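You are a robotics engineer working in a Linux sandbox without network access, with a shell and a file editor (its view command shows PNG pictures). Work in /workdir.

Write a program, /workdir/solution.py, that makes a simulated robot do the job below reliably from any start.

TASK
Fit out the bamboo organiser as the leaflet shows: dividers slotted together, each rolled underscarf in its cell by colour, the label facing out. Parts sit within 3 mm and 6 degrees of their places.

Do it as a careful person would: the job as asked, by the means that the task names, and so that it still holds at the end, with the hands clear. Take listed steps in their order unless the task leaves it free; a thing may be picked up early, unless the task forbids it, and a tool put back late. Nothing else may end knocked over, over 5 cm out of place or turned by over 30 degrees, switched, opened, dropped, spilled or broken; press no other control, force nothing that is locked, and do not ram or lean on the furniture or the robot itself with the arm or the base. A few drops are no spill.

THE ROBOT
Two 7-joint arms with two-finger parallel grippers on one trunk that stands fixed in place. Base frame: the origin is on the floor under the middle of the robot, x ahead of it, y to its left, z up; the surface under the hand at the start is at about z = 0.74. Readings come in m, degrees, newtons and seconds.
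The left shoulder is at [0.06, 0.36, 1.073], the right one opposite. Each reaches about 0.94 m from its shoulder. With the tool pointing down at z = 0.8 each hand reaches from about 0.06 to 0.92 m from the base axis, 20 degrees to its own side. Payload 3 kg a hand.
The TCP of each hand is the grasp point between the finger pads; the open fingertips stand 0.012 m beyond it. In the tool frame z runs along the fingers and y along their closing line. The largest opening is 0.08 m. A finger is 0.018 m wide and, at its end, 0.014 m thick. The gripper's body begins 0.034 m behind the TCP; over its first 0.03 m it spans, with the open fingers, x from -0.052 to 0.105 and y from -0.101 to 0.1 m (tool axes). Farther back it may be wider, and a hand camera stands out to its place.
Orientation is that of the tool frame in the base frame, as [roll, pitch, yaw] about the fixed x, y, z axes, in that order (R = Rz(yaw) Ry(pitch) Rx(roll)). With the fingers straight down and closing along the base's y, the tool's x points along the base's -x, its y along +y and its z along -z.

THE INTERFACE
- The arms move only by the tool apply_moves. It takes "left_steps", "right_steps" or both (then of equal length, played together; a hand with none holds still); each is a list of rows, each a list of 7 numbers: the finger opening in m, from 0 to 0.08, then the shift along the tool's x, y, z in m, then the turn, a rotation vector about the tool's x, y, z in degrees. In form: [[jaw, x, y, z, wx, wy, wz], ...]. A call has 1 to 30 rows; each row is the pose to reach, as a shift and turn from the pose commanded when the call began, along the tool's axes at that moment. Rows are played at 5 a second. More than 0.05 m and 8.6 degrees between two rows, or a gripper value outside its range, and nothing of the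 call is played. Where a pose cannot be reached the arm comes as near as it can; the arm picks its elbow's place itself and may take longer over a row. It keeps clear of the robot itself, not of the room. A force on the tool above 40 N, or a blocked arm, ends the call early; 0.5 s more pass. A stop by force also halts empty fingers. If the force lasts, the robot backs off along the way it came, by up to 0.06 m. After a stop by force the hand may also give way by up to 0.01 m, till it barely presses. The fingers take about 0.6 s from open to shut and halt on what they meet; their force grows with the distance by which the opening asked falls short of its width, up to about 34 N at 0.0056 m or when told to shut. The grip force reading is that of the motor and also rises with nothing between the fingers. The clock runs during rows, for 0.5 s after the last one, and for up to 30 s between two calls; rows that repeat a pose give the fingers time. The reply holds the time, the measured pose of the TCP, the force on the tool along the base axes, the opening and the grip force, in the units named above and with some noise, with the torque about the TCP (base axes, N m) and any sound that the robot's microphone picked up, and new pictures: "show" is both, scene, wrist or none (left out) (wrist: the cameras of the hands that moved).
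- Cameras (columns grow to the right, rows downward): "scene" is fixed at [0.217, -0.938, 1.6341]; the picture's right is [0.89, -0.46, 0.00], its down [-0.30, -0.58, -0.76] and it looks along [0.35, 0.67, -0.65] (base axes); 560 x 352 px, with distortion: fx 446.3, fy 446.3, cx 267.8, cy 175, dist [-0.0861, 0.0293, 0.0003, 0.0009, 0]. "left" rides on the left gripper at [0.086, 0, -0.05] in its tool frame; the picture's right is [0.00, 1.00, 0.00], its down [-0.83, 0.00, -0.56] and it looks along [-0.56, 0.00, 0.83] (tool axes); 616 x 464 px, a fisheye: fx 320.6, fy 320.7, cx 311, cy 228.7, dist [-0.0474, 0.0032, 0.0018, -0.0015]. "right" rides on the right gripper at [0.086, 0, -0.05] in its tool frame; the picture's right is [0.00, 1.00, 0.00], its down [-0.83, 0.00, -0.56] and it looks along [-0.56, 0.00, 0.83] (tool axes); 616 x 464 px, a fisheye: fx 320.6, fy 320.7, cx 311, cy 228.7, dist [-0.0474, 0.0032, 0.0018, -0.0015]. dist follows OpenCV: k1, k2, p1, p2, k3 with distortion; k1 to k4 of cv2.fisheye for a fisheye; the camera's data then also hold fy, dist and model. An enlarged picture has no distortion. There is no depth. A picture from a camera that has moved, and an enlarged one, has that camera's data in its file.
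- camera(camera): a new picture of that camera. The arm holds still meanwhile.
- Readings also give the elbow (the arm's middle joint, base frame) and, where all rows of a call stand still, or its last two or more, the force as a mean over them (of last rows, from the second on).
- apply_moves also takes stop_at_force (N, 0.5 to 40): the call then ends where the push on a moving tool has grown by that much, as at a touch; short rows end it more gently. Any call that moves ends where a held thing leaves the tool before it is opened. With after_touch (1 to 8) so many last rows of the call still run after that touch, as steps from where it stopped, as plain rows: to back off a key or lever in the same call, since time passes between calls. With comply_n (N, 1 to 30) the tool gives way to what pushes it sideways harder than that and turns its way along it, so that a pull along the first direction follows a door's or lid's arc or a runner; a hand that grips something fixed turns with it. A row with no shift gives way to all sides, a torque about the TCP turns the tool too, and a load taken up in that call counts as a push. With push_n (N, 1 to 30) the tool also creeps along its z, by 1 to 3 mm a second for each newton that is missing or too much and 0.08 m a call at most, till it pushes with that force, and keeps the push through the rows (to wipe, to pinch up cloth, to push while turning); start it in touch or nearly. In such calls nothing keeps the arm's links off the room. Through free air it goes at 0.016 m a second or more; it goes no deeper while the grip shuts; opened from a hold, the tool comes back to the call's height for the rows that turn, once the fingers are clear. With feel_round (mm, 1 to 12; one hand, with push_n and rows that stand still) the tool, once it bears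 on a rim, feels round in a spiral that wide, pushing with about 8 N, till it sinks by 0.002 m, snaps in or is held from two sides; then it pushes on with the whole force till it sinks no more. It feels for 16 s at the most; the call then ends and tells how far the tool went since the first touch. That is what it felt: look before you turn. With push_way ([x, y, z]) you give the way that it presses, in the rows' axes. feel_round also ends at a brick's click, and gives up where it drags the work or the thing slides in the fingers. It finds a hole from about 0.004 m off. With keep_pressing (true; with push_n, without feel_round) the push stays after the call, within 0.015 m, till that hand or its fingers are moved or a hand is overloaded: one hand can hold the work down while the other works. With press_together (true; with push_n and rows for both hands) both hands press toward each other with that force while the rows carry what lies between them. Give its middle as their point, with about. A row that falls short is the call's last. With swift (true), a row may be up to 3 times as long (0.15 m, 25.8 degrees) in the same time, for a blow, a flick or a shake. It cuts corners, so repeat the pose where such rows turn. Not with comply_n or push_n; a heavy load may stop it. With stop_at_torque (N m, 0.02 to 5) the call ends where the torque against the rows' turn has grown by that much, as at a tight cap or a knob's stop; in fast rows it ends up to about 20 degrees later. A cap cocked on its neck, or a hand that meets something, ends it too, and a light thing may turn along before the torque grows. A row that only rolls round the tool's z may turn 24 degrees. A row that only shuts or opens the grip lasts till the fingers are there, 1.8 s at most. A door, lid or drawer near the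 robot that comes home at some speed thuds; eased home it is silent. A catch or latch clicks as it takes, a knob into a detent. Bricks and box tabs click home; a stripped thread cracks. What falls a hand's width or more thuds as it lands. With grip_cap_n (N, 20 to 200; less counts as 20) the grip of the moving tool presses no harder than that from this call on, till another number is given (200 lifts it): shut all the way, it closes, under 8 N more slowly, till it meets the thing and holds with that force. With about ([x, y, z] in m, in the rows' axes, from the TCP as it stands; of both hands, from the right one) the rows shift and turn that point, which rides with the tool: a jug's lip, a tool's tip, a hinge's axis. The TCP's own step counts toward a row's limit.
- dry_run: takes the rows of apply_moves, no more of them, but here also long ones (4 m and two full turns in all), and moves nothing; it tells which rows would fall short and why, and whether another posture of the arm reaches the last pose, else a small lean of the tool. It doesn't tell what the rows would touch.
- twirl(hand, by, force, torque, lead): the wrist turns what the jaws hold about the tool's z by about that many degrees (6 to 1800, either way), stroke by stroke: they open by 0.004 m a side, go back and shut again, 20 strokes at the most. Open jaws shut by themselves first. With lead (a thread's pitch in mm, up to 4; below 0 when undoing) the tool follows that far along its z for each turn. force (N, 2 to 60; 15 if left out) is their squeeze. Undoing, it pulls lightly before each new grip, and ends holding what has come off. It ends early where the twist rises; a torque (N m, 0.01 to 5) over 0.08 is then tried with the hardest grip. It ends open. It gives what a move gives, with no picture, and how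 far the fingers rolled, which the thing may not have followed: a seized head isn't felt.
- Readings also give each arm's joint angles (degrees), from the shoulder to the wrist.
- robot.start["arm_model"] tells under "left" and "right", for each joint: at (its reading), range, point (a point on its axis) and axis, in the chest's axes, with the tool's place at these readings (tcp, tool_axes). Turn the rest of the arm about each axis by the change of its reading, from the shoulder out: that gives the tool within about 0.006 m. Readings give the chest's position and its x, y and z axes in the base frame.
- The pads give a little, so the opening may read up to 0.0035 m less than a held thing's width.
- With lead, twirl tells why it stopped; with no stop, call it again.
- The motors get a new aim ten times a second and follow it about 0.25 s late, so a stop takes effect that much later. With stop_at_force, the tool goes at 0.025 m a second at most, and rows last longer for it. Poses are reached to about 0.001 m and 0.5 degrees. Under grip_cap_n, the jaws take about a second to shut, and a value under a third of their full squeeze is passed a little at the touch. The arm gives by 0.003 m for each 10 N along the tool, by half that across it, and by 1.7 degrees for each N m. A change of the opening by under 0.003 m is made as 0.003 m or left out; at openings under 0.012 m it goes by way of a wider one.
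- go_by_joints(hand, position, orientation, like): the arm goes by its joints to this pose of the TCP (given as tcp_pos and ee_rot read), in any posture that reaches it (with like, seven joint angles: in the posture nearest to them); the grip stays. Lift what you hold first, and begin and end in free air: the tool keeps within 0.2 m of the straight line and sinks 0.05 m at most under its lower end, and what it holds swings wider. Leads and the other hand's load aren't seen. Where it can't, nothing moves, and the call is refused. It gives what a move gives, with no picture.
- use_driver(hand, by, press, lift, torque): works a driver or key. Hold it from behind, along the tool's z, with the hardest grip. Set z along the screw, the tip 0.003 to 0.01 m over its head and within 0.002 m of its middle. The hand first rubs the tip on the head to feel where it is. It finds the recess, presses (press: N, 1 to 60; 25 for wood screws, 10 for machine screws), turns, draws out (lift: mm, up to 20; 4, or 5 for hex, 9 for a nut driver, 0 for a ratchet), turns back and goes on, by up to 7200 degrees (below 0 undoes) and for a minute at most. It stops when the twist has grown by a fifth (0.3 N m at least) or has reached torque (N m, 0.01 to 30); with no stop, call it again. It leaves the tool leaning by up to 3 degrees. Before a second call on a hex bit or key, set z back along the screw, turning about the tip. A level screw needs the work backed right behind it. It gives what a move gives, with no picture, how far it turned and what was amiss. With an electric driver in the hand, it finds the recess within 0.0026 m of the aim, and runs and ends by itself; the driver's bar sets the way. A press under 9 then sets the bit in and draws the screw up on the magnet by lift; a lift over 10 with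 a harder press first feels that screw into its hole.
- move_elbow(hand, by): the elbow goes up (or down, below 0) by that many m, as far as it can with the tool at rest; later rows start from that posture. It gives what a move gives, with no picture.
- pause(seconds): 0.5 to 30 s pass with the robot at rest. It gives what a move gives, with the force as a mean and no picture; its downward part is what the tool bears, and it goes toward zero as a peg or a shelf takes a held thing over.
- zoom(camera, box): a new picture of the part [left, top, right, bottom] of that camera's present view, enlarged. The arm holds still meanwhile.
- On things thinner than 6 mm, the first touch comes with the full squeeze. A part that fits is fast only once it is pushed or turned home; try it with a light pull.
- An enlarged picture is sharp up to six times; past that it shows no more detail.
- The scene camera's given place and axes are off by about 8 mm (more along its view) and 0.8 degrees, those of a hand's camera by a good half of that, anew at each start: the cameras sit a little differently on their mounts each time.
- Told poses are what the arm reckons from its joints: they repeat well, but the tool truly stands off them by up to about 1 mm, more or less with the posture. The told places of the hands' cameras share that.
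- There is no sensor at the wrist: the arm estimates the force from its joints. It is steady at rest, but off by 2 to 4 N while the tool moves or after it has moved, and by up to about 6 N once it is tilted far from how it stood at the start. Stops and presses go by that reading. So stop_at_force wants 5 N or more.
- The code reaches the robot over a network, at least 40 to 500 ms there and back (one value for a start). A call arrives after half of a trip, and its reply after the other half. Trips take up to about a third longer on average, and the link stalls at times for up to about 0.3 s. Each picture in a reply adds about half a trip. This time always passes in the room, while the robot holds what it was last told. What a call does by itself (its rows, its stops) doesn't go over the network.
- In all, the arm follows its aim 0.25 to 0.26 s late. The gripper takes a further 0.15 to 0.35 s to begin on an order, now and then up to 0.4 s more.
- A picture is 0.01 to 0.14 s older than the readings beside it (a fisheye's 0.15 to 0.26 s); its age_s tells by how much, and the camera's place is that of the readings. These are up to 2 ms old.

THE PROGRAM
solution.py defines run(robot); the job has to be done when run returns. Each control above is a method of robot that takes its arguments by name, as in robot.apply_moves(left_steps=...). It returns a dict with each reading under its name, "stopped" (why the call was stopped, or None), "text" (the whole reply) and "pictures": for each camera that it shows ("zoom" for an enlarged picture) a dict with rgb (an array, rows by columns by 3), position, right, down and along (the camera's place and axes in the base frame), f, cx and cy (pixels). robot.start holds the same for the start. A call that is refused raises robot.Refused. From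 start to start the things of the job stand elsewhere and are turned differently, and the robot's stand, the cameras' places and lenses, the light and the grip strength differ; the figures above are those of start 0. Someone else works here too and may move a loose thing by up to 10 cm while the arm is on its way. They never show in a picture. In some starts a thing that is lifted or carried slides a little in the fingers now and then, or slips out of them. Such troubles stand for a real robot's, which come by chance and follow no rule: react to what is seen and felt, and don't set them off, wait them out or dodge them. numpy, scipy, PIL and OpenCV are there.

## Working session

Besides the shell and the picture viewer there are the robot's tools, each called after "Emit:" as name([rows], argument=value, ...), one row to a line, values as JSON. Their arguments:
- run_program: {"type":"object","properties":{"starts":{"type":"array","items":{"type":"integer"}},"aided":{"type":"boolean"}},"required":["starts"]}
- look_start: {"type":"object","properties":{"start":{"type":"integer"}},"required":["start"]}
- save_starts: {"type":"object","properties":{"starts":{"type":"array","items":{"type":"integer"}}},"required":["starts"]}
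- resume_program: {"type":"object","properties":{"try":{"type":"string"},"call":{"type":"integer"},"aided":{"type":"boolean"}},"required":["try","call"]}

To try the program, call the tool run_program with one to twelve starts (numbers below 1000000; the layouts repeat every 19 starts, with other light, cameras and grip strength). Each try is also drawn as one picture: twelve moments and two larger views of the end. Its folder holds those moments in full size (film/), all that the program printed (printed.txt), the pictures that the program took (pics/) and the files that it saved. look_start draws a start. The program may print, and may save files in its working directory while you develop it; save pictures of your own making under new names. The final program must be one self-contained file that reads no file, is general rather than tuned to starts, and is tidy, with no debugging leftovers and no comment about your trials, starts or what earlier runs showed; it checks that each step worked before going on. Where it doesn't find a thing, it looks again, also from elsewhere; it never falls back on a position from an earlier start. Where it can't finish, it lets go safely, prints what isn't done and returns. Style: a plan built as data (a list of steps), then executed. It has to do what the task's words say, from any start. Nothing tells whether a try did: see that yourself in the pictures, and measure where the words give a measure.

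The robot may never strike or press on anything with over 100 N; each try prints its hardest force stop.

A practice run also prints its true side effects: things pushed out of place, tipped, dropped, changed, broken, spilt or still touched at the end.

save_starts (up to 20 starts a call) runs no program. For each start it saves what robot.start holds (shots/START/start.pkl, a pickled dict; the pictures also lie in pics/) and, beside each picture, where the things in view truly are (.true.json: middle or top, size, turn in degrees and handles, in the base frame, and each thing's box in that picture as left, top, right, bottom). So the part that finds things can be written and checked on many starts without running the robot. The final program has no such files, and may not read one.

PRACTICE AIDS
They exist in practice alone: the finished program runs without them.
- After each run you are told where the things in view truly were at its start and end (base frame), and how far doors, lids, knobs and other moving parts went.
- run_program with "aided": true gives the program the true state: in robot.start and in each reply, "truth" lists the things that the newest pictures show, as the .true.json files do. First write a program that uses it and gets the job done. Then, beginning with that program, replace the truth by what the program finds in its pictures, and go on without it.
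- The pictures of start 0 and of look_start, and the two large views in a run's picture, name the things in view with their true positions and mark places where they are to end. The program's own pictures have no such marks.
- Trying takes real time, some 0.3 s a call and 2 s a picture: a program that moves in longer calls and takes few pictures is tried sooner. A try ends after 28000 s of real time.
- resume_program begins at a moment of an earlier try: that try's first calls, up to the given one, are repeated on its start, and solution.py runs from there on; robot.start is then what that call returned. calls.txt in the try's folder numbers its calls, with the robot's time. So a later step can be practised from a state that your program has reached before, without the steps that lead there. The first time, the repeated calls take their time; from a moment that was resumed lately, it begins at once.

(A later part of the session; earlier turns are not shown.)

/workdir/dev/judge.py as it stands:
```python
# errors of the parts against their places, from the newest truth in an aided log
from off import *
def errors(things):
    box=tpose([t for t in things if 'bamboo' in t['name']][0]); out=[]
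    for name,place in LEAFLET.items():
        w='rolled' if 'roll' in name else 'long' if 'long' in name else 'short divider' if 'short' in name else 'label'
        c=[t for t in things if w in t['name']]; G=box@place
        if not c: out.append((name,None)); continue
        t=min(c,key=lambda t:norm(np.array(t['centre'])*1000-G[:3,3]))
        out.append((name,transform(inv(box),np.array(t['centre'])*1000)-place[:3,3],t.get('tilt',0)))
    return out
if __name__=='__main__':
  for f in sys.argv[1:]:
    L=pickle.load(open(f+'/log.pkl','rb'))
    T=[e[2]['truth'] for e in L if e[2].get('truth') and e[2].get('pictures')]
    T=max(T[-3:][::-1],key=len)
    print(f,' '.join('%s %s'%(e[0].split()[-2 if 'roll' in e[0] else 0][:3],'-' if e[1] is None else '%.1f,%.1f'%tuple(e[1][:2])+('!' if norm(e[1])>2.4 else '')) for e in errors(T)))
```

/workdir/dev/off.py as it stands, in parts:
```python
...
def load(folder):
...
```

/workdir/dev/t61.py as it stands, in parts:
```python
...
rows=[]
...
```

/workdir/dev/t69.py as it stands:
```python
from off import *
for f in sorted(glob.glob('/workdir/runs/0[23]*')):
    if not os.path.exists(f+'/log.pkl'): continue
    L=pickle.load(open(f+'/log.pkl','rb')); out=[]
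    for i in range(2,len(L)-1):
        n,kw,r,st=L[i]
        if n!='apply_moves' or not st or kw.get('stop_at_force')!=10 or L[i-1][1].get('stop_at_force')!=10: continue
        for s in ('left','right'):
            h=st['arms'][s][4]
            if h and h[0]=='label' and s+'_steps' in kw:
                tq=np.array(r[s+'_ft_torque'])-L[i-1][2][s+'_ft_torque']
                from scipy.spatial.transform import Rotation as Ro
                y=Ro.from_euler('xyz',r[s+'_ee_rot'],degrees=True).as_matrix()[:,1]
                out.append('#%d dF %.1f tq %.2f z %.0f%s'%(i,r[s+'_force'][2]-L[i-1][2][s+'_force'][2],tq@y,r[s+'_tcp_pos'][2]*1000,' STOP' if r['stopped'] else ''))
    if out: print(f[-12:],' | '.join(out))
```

Emit:
run_program(starts=[112,113,114,115], aided=true)

```text
start 112: the program ran to its end; ended at 559 s after 261 calls; force stops 0; side effects: none; picture: runs/040_start112/film.png
truly, at the start (base frame, m): bamboo organiser middle [0.7, 0.063, 0.765], turned 2.0 degrees; long divider middle [0.66, 0.351, 0.765], turned 26.0 degrees; short divider middle [0.693, 0.283, 0.765], turned 26.0 degrees; long divider middle [0.676, 0.317, 0.765], turned 26.0 degrees; short divider middle [0.71, 0.249, 0.765], turned 26.0 degrees; label card middle [0.726, 0.215, 0.768], turned 26.0 degrees; rolled underscarf middle [0.723, -0.239, 0.774], turned 82.0 degrees; rolled underscarf middle [0.829, -0.311, 0.774], turned -95.0 degrees; rolled underscarf middle [0.513, -0.061, 0.774], turned 31.0 degrees; rolled underscarf middle [0.807, -0.091, 0.774], turned -79.0 degrees; rolled underscarf middle [0.588, -0.315, 0.774], turned -65.0 degrees; rolled underscarf middle [0.702, -0.085, 0.774], turned -53.0 degrees; rolled underscarf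 middle [0.642, -0.214, 0.774], turned -117.0 degrees; rolled underscarf middle [0.682, -0.336, 0.774], turned -78.0 degrees; rolled underscarf middle [0.867, -0.23, 0.774], turned 124.0 degrees; short arm middle [0.624, -0.415, 0.754], turned 0.0 degrees
truly, at the end (base frame, m): bamboo organiser middle [0.702, 0.06, 0.765], turned 2.0 degrees; long divider middle [0.703, 0.036, 0.768], turned 2.0 degrees; short divider middle [0.67, 0.063, 0.768], turned -88.0 degrees; long divider middle [0.701, 0.091, 0.768], turned 2.0 degrees; short divider middle [0.734, 0.064, 0.768], turned -88.0 degrees; label card middle [0.706, -0.027, 0.775], turned 2.0 degrees; rolled underscarf middle [0.64, 0.005, 0.782], turned 124.0 degrees; rolled underscarf middle [0.703, 0.008, 0.782], turned -44.0 degrees; rolled underscarf middle [0.768, 0.011, 0.782], turned 103.0 degrees; rolled underscarf middle [0.639, 0.061, 0.782], turned -47.0 degrees; rolled underscarf middle [0.702, 0.062, 0.782], turned -13.0 degrees; rolled underscarf middle [0.766, 0.066, 0.782], turned -41.0 degrees; rolled underscarf middle [0.636, 0.116, 0.782], turned -46.0 degrees; rolled underscarf middle [0.7, 0.118, 0.782], turned 54.0 degrees; rolled underscarf middle [0.764, 0.12, 0.782], turned -154.0 degrees
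#195 fit the tan roll: the tan roll is not where it was
#261 All parts are seen to sit in their places.
#261 cpu 25 real 292

start 113: the program ran to its end; ended at 555 s after 248 calls; force stops 0; side effects: none; picture: runs/040_start113/film.png
truly, at the start (base frame, m): bamboo organiser middle [0.6, 0.064, 0.765], turned -98.0 degrees; long divider middle [0.686, 0.407, 0.765], turned -16.0 degrees; short divider middle [0.665, 0.334, 0.765], turned -16.0 degrees; long divider middle [0.676, 0.37, 0.765], turned -16.0 degrees; short divider middle [0.655, 0.297, 0.765], turned -16.0 degrees; label card middle [0.645, 0.261, 0.768], turned -16.0 degrees; rolled underscarf middle [0.576, -0.19, 0.774], turned 106.0 degrees; rolled underscarf middle [0.804, -0.311, 0.774], turned 98.0 degrees; rolled underscarf middle [0.474, -0.151, 0.774], turned -134.0 degrees; rolled underscarf middle [0.699, -0.1, 0.774], turned -13.0 degrees; rolled underscarf middle [0.542, -0.361, 0.774], turned -62.0 degrees; rolled underscarf middle [0.607, -0.114, 0.774], turned 65.0 degrees; rolled underscarf middle [0.327, -0.102, 0.774], turned 171.0 degrees; rolled underscarf middle [0.615, -0.314, 0.774], turned -14.0 degrees; rolled underscarf middle [0.672, -0.191, 0.774], turned 103.0 degrees; divider rack middle [0.665, 0.334, 0.748], turned -106.0 degrees
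truly, at the end (base frame, m): bamboo organiser middle [0.602, 0.061, 0.765], turned -98.0 degrees; long divider middle [0.577, 0.064, 0.768], turned -98.0 degrees; short divider middle [0.608, 0.092, 0.768], turned -7.0 degrees; long divider middle [0.631, 0.057, 0.768], turned -98.0 degrees; short divider middle [0.6, 0.029, 0.768], turned -8.0 degrees; label card middle [0.515, 0.073, 0.775], turned -98.0 degrees; rolled underscarf middle [0.558, 0.132, 0.782], turned 116.0 degrees; rolled underscarf middle [0.55, 0.067, 0.782], turned 100.0 degrees; rolled underscarf middle [0.542, 0.005, 0.782], turned -131.0 degrees; rolled underscarf middle [0.613, 0.123, 0.782], turned 39.0 degrees; rolled underscarf middle [0.604, 0.061, 0.782], turned -30.0 degrees; rolled underscarf middle [0.596, -0.002, 0.782], turned 67.0 degrees; rolled underscarf middle [0.667, 0.117, 0.782], turned 164.0 degrees; rolled underscarf middle [0.659, 0.053, 0.782], turned 39.0 degrees; rolled underscarf middle [0.65, -0.011, 0.782], turned 115.0 degrees; short arm middle [0.524, -0.415, 0.754], turned 0.0 degrees
#248 All parts are seen to sit in their places.
#248 cpu 20 real 281

start 114: the program ran to its end; ended at 567 s after 259 calls; force stops 0; side effects: none; picture: runs/040_start114/film.png
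truly, at the start (base frame, m): bamboo organiser middle [0.65, 0.07, 0.765], turned 163.0 degrees; long divider middle [0.574, 0.407, 0.765], turned -3.0 degrees; short divider middle [0.57, 0.331, 0.765], turned -3.0 degrees; long divider middle [0.572, 0.369, 0.765], turned -3.0 degrees; short divider middle [0.568, 0.294, 0.765], turned -3.0 degrees; label card middle [0.566, 0.256, 0.768], turned -3.0 degrees; rolled underscarf middle [0.617, -0.222, 0.774], turned 69.0 degrees; rolled underscarf middle [0.884, -0.285, 0.774], turned -144.0 degrees; rolled underscarf middle [0.457, -0.083, 0.774], turned -155.0 degrees; rolled underscarf middle [0.754, -0.134, 0.774], turned -22.0 degrees; rolled underscarf middle [0.39, -0.292, 0.774], turned 158.0 degrees; rolled underscarf middle [0.663, -0.109, 0.774], turned -28.0 degrees; rolled underscarf middle [0.427, -0.163, 0.774], turned -180.0 degrees; rolled underscarf middle [0.577, -0.298, 0.774], turned 164.0 degrees; rolled underscarf middle [0.574, -0.147, 0.774], turned 79.0 degrees; divider rack middle [0.57, 0.331, 0.748], turned -93.0 degrees
truly, at the end (base frame, m): bamboo organiser middle [0.653, 0.067, 0.765], turned 162.0 degrees; long divider middle [0.661, 0.091, 0.768], turned -18.0 degrees; short divider middle [0.683, 0.055, 0.768], turned -108.0 degrees; long divider middle [0.644, 0.038, 0.768], turned -18.0 degrees; short divider middle [0.622, 0.075, 0.768], turned -108.0 degrees; label card middle [0.68, 0.15, 0.775], turned 162.0 degrees; rolled underscarf middle [0.729, 0.097, 0.782], turned 92.0 degrees; rolled underscarf middle [0.668, 0.116, 0.782], turned -118.0 degrees; rolled underscarf middle [0.607, 0.137, 0.782], turned -173.0 degrees; rolled underscarf middle [0.713, 0.044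, 0.782], turned 30.0 degrees; rolled underscarf middle [0.651, 0.064, 0.782], turned -179.0 degrees; rolled underscarf middle [0.59, 0.084, 0.782], turned -29.0 degrees; rolled underscarf middle [0.695, -0.008, 0.782], turned -177.0 degrees; rolled underscarf middle [0.635, 0.011, 0.782], turned 176.0 degrees; rolled underscarf middle [0.574, 0.032, 0.782], turned 31.0 degrees; short arm middle [0.524, -0.415, 0.754], turned 0.0 degrees
#259 All parts are seen to sit in their places.
#259 cpu 26 real 290

start 115: the program ran to its end; ended at 621 s after 255 calls; force stops 0; side effects: none; picture: runs/040_start115/film.png
truly, at the start (base frame, m): bamboo organiser middle [0.572, 0.045, 0.765], turned -8.0 degrees; long divider middle [0.586, 0.351, 0.765], turned 28.0 degrees; short divider middle [0.621, 0.284, 0.765], turned 28.0 degrees; long divider middle [0.604, 0.318, 0.765], turned 28.0 degrees; short divider middle [0.639, 0.25, 0.765], turned 28.0 degrees; label card middle [0.657, 0.217, 0.768], turned 28.0 degrees; rolled underscarf middle [0.659, -0.215, 0.774], turned 97.0 degrees; rolled underscarf middle [0.757, -0.242, 0.774], turned 52.0 degrees; rolled underscarf middle [0.466, -0.113, 0.774], turned -78.0 degrees; rolled underscarf middle [0.737, 0.069, 0.774], turned 160.0 degrees; rolled underscarf middle [0.559, -0.34, 0.774], turned 2.0 degrees; rolled underscarf middle [0.751, -0.126, 0.774], turned 52.0 degrees; rolled underscarf middle [0.501, -0.192, 0.774], turned 7.0 degrees; rolled underscarf middle [0.708, -0.326, 0.774], turned 59.0 degrees; rolled underscarf middle [0.883, -0.183, 0.774], turned 112.0 degrees; short arm middle [0.574, -0.415, 0.754], turned 0.0 degrees
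truly, at the end (base frame, m): bamboo organiser middle [0.573, 0.042, 0.765], turned -8.0 degrees; long divider middle [0.57, 0.018, 0.768], turned -8.0 degrees; short divider middle [0.542, 0.049, 0.768], turned -98.0 degrees; long divider middle [0.577, 0.072, 0.768], turned -8.0 degrees; short divider middle [0.605, 0.041, 0.768], turned -97.0 degrees; label card middle [0.561, -0.044, 0.775], turned -7.0 degrees; rolled underscarf middle [0.503, -0.002, 0.782], turned 129.0 degrees; rolled underscarf middle [0.565, -0.011, 0.782], turned 85.0 degrees; rolled underscarf middle [0.629, -0.019, 0.782], turned -76.0 degrees; rolled underscarf middle [0.509, 0.054, 0.782], turned 122.0 degrees; rolled underscarf middle [0.573, 0.044, 0.782], turned 44.0 degrees; rolled underscarf middle [0.637, 0.035, 0.782], turned 75.0 degrees; rolled underscarf middle [0.517, 0.108, 0.782], turned 69.0 degrees; rolled underscarf middle [0.581, 0.099, 0.782], turned 92.0 degrees; rolled underscarf middle [0.645, 0.089, 0.782], turned 44.0 degrees
#255 All parts are seen to sit in their places.
#255 cpu 20 real 293
```

```bash
cd /workdir/dev; python judge.py ../runs/040_*; python t61.py ../runs/040_*; python t69.py | tail -4; grep -h check ../runs/040_start113/notes.txt | tail -14
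```

```text
../runs/040_start112 sec 0.1,0.5 fir 0.2,0.5 sec 0.1,-0.1 fir 0.1,1.1 gre -0.0,0.3 blu 0.0,0.0 bla 0.1,-0.2 pin 1.1,0.2 red 0.1,-1.0 pur 0.2,0.8 whi 0.1,-0.8 tan -0.8,-0.0 bro 0.2,0.7 lab 1.0,0.2
../runs/040_start113 sec -0.1,-1.2 fir 0.5,-0.7 sec -0.0,-0.5 fir 0.5,-1.4 gre -0.5,-1.4 blu -0.0,-0.4 bla 0.6,-0.4 pin 1.1,-0.7 red -0.3,-1.0 pur -0.8,-0.2 whi -0.2,-1.5 tan 1.3,-0.3 bro -0.2,0.4 lab 0.2,-0.5
../runs/040_start114 sec -0.4,-0.1 fir -0.2,-0.8 sec -0.0,-1.0 fir -0.2,-0.9 gre 0.9,0.4 blu -0.2,0.8 bla 0.3,-0.3 pin -0.2,0.3 red 1.0,0.5 pur 1.2,0.3 whi 1.0,-0.0 tan 0.9,0.8 bro 1.4,-0.4 lab -0.0,0.0
../runs/040_start115 sec -0.2,-0.2 fir 0.4,0.3 sec -0.2,0.5 fir 0.3,-0.4 gre -0.6,-0.4 blu -0.0,-0.4 bla 0.8,-1.4 pin -1.0,-0.0 red -0.3,-1.0 pur 0.4,-1.0 whi 0.8,-1.3 tan -0.5,-1.6 bro -0.1,-0.6 lab 0.1,0.5
     reach 36 box frame mean [-0.08  0.04] sd [0.43 0.3 ]  hand frame mean [ 0.15 -0.01] sd [0.3  0.41] p95 0.9
    inhand 36 box frame mean [ 0.1  -0.37] sd [0.63 0.68]  hand frame mean [-0.75 -0.  ] sd [0.54 0.39] p95 1.48
       box 36 box frame mean [0.13 0.07] sd [0.54 0.57]  hand frame mean [ 0.03 -0.02] sd [0.65 0.47] p95 1.56
      rest 36 box frame mean [-0.05 -0.06] sd [0.4  0.46]  hand frame mean [-0.07  0.07] sd [0.45 0.42] p95 0.91
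     final 36 box frame mean [ 0.1  -0.32] sd [0.67 0.84]  hand frame mean [-0.63  0.03] sd [0.59 0.71] p95 1.73
seen-final 36 box frame mean [-0.07  0.15] sd [0.53 0.74]  hand frame mean [ 0.14 -0.16] sd [0.71 0.56] p95 1.38
036_start105 #253 dF 0.2 tq 0.20 z 813
036_start111 #239 dF 0.8 tq 0.00 z 813 | #249 dF 0.6 tq -0.03 z 814 | #259 dF 0.8 tq -0.03 z 814 | #269 dF 2.4 tq 0.09 z 814 | #279 dF 9.1 tq 0.09 z 824
037_start111 #9 dF 0.5 tq -0.10 z 814
038_start111 #9 dF 7.0 tq 0.25 z 818 | #18 dF 0.3 tq -0.21 z 813
#247 check first long divider 0.75 356 [-0.2 -0.   1.  -0.  -0.8 -0. ]
#247 check second long divider 0.58 263 [-0.1  0.   0.1 -0.1  0.1  0. ]
#247 check first short divider 0.62 271 [-0.  -0.3  1.5 -0.1 -0.7 -0. ]
#247 check second short divider 0.73 335 [-0.  -0.2  0.8 -0.1  0.1  0. ]
#247 check label 0.74 310 [ 0.1  0.2  0.7 -0.   0.1 -1.3]
#247 check white roll 0.89 245 [-0.3 -0.3  0.  -0.  -0.   0. ]
#247 check tan roll 0.83 269 [ 0.5  0.2  0.  -0.  -0.   0. ]
#247 check brown roll 0.79 282 [-0.2  0.1  0.  -0.  -0.   0. ]
#247 check pink roll 0.91 239 [ 0.8  0.2  0.  -0.  -0.   0. ]
#247 check red roll 0.85 257 [ 0.2 -0.3  0.  -0.  -0.   0. ]
#247 check purple roll 0.83 273 [-1.2 -0.3  0.  -0.  -0.   0. ]
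#247 check green roll 0.73 222 [-0.3  0.   0.  -0.  -0.   0. ]
#247 check blue roll 0.79 245 [ 0.3  0.2  0.  -0.  -0.   0. ]
#247 check black roll 0.75 247 [ 0.5  0.2  0.  -0.  -0.   0. ]
```

View /workdir/runs/040_start114/film.png

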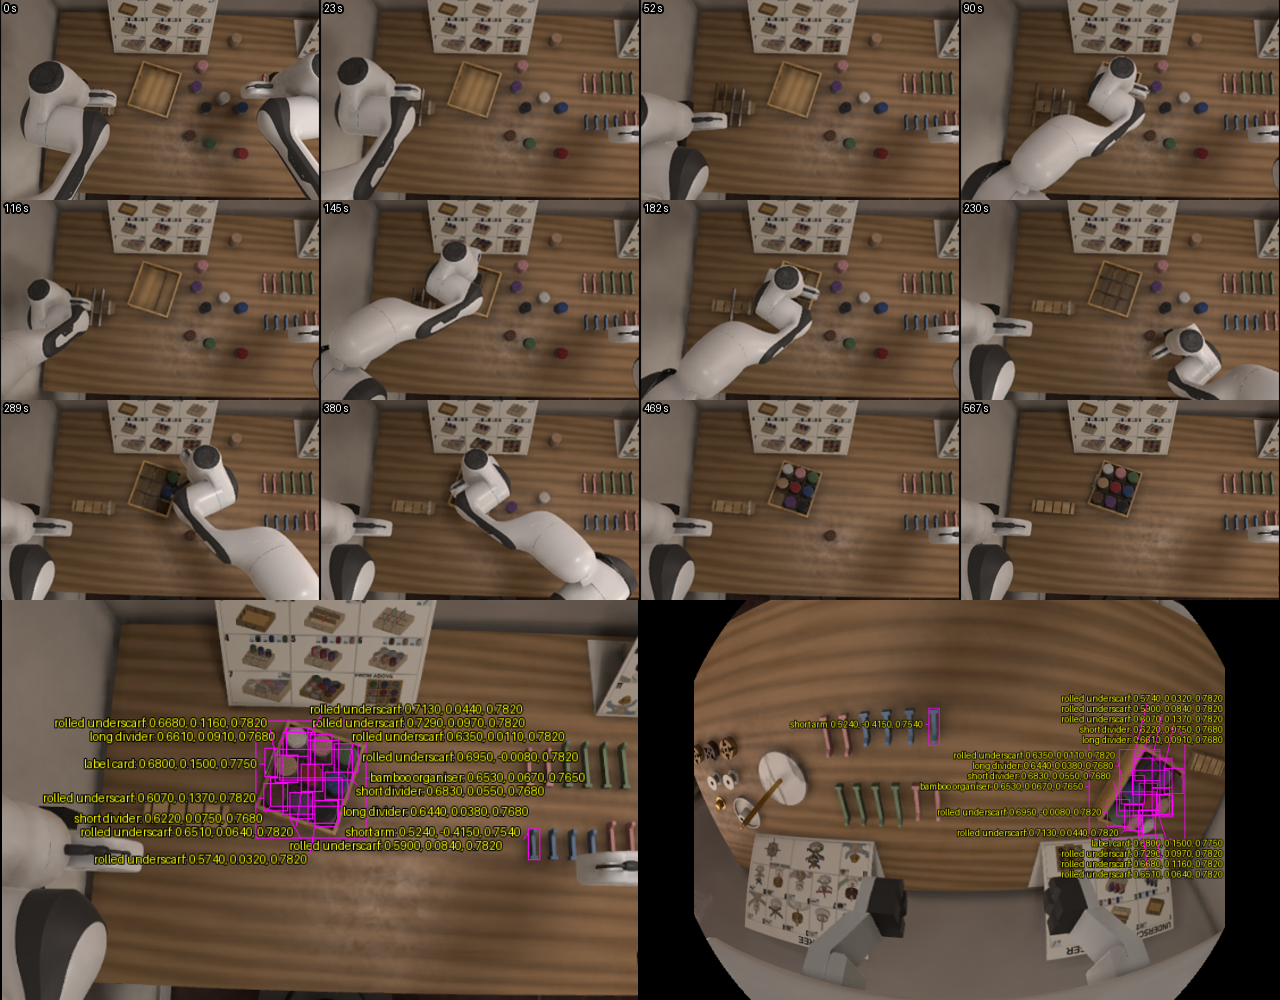

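```bash
cd /workdir/dev; for r in 017 018 020 031 036 040; do echo $r; python t61.py $(for d in ../runs/${r}_*; do [ -f $d/log.pkl ] && echo $d; done) 2>&1 | grep -E "inhand|  final|Error" | cut -c1-150; done; python - <<'EOF'
import pickle,numpy as np
R=pickle.load(open('/tmp/rows.pkl','rb'))
for r in R: print(r[0][-3:],r[1][:3],r[2][0],(r[4]@r[9]).round(1),r[10][3:].round(),end=' | ')
EOF
```

```text
017
numpy.exceptions.AxisError: axis 1 is out of bounds for array of dimension 1
018
    inhand 39 box frame mean [-0.05  0.25] sd [0.6  0.61]  hand frame mean [-0.15  0.2 ] sd [0.69 0.5 ] p95 1.41
     final 39 box frame mean [-0.25 -0.41] sd [0.74 0.74]  hand frame mean [-0.17  0.06] sd [0.78 0.82] p95 1.86
020
numpy.exceptions.AxisError: axis 1 is out of bounds for array of dimension 1
031
numpy.exceptions.AxisError: axis 1 is out of bounds for array of dimension 1
036
    inhand 27 box frame mean [-0.29  0.15] sd [0.48 0.47]  hand frame mean [-0.44  0.  ] sd [0.47 0.38] p95 1.16
     final 27 box frame mean [-0.65 -0.29] sd [0.68 0.95]  hand frame mean [-0.72 -0.43] sd [0.72 0.81] p95 2.04
040
    inhand 36 box frame mean [ 0.1  -0.37] sd [0.63 0.68]  hand frame mean [-0.75 -0.  ] sd [0.54 0.39] p95 1.48
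     final 36 box frame mean [ 0.1  -0.32] sd [0.67 0.84]  hand frame mean [-0.63  0.03] sd [0.59 0.71] p95 1.73
112 gre r [-0.8 -0.3] [82. -0.  1.] | 112 blu r [-0.7  0.3] [132.  -0.  -0.] | 112 bla r [-0.5  0.3] [42. 20.  0.] | 112 pin r [-0.5  0.4] [82. -0.  0.] | 112 red r [-0.5 -0.7] [51.  0. -0.] | 112 pur l [-0.2  0.1] [-48.  -0.  -0.] | 112 whi r [-1.3 -0.3] [51. -0. -0.] | 112 tan r [-0.5 -0.3] [52. 10. -0.] | 112 bro l [-0.9 -0.3] [52.  0. -0.] | 113 gre l [-1.2  0.1] [-68.  -0.   0.] | 113 blu r [-1.  -0.1] [52.  0. -0.] | 113 bla r [-1.1  0. ] [32. -0. -0.] | 113 pin r [-0.6  0.7] [32.  0. -0.] | 113 red r [-1.1  0.1] [32.  0. -1.] | 113 pur r [-0.4 -0. ] [32. -0.  0.] | 113 whi r [-0.4 -0.1] [32. -0. -0.] | 113 tan r [-0.3  0.4] [32.  0. -0.] | 113 bro r [-0.  0.] [33. -1.  0.] | 114 gre r [-0.6 -0.1] [33. -0. -0.] | 114 blu r [-0.6  0.4] [33. -0. -0.] | 114 bla r [-0.5  0.2] [33.  0. -0.] | 114 pin r [-0.9  0.8] [33. -0. -0.] | 114 red r [-1.7 -0.2] [33. -0.  0.] | 114 pur r [-0.8 -0. ] [33. -0.  0.] | 114 whi r [-1.1 -0.2] [33. 10.  0.] | 114 tan r [-0.9  0.6] [32. 10. -0.] | 114 bro l [-0.  -1.3] [-67.   0.  -0.] | 115 gre r [-1.7  0. ] [41.  0. -0.] | 115 blu r [-0.7 -0.1] [42. -0. -0.] | 115 bla r [-1.   0.4] [132. -15.   0.] | 115 pin l [1.3 0.1] [-59.  -0.   0.] | 115 red r [-1.  -0.4] [42. -0. -0.] | 115 pur r [-1.2 -0.4] [42. -0.  0.] | 115 whi r [-1.1 -0.2] [42. -0.  0.] | 115 tan r [-1.4  0.2] [42. -0.  0.] | 115 bro r [-1.2 -0.2] [42.  0. -0.] | 
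```

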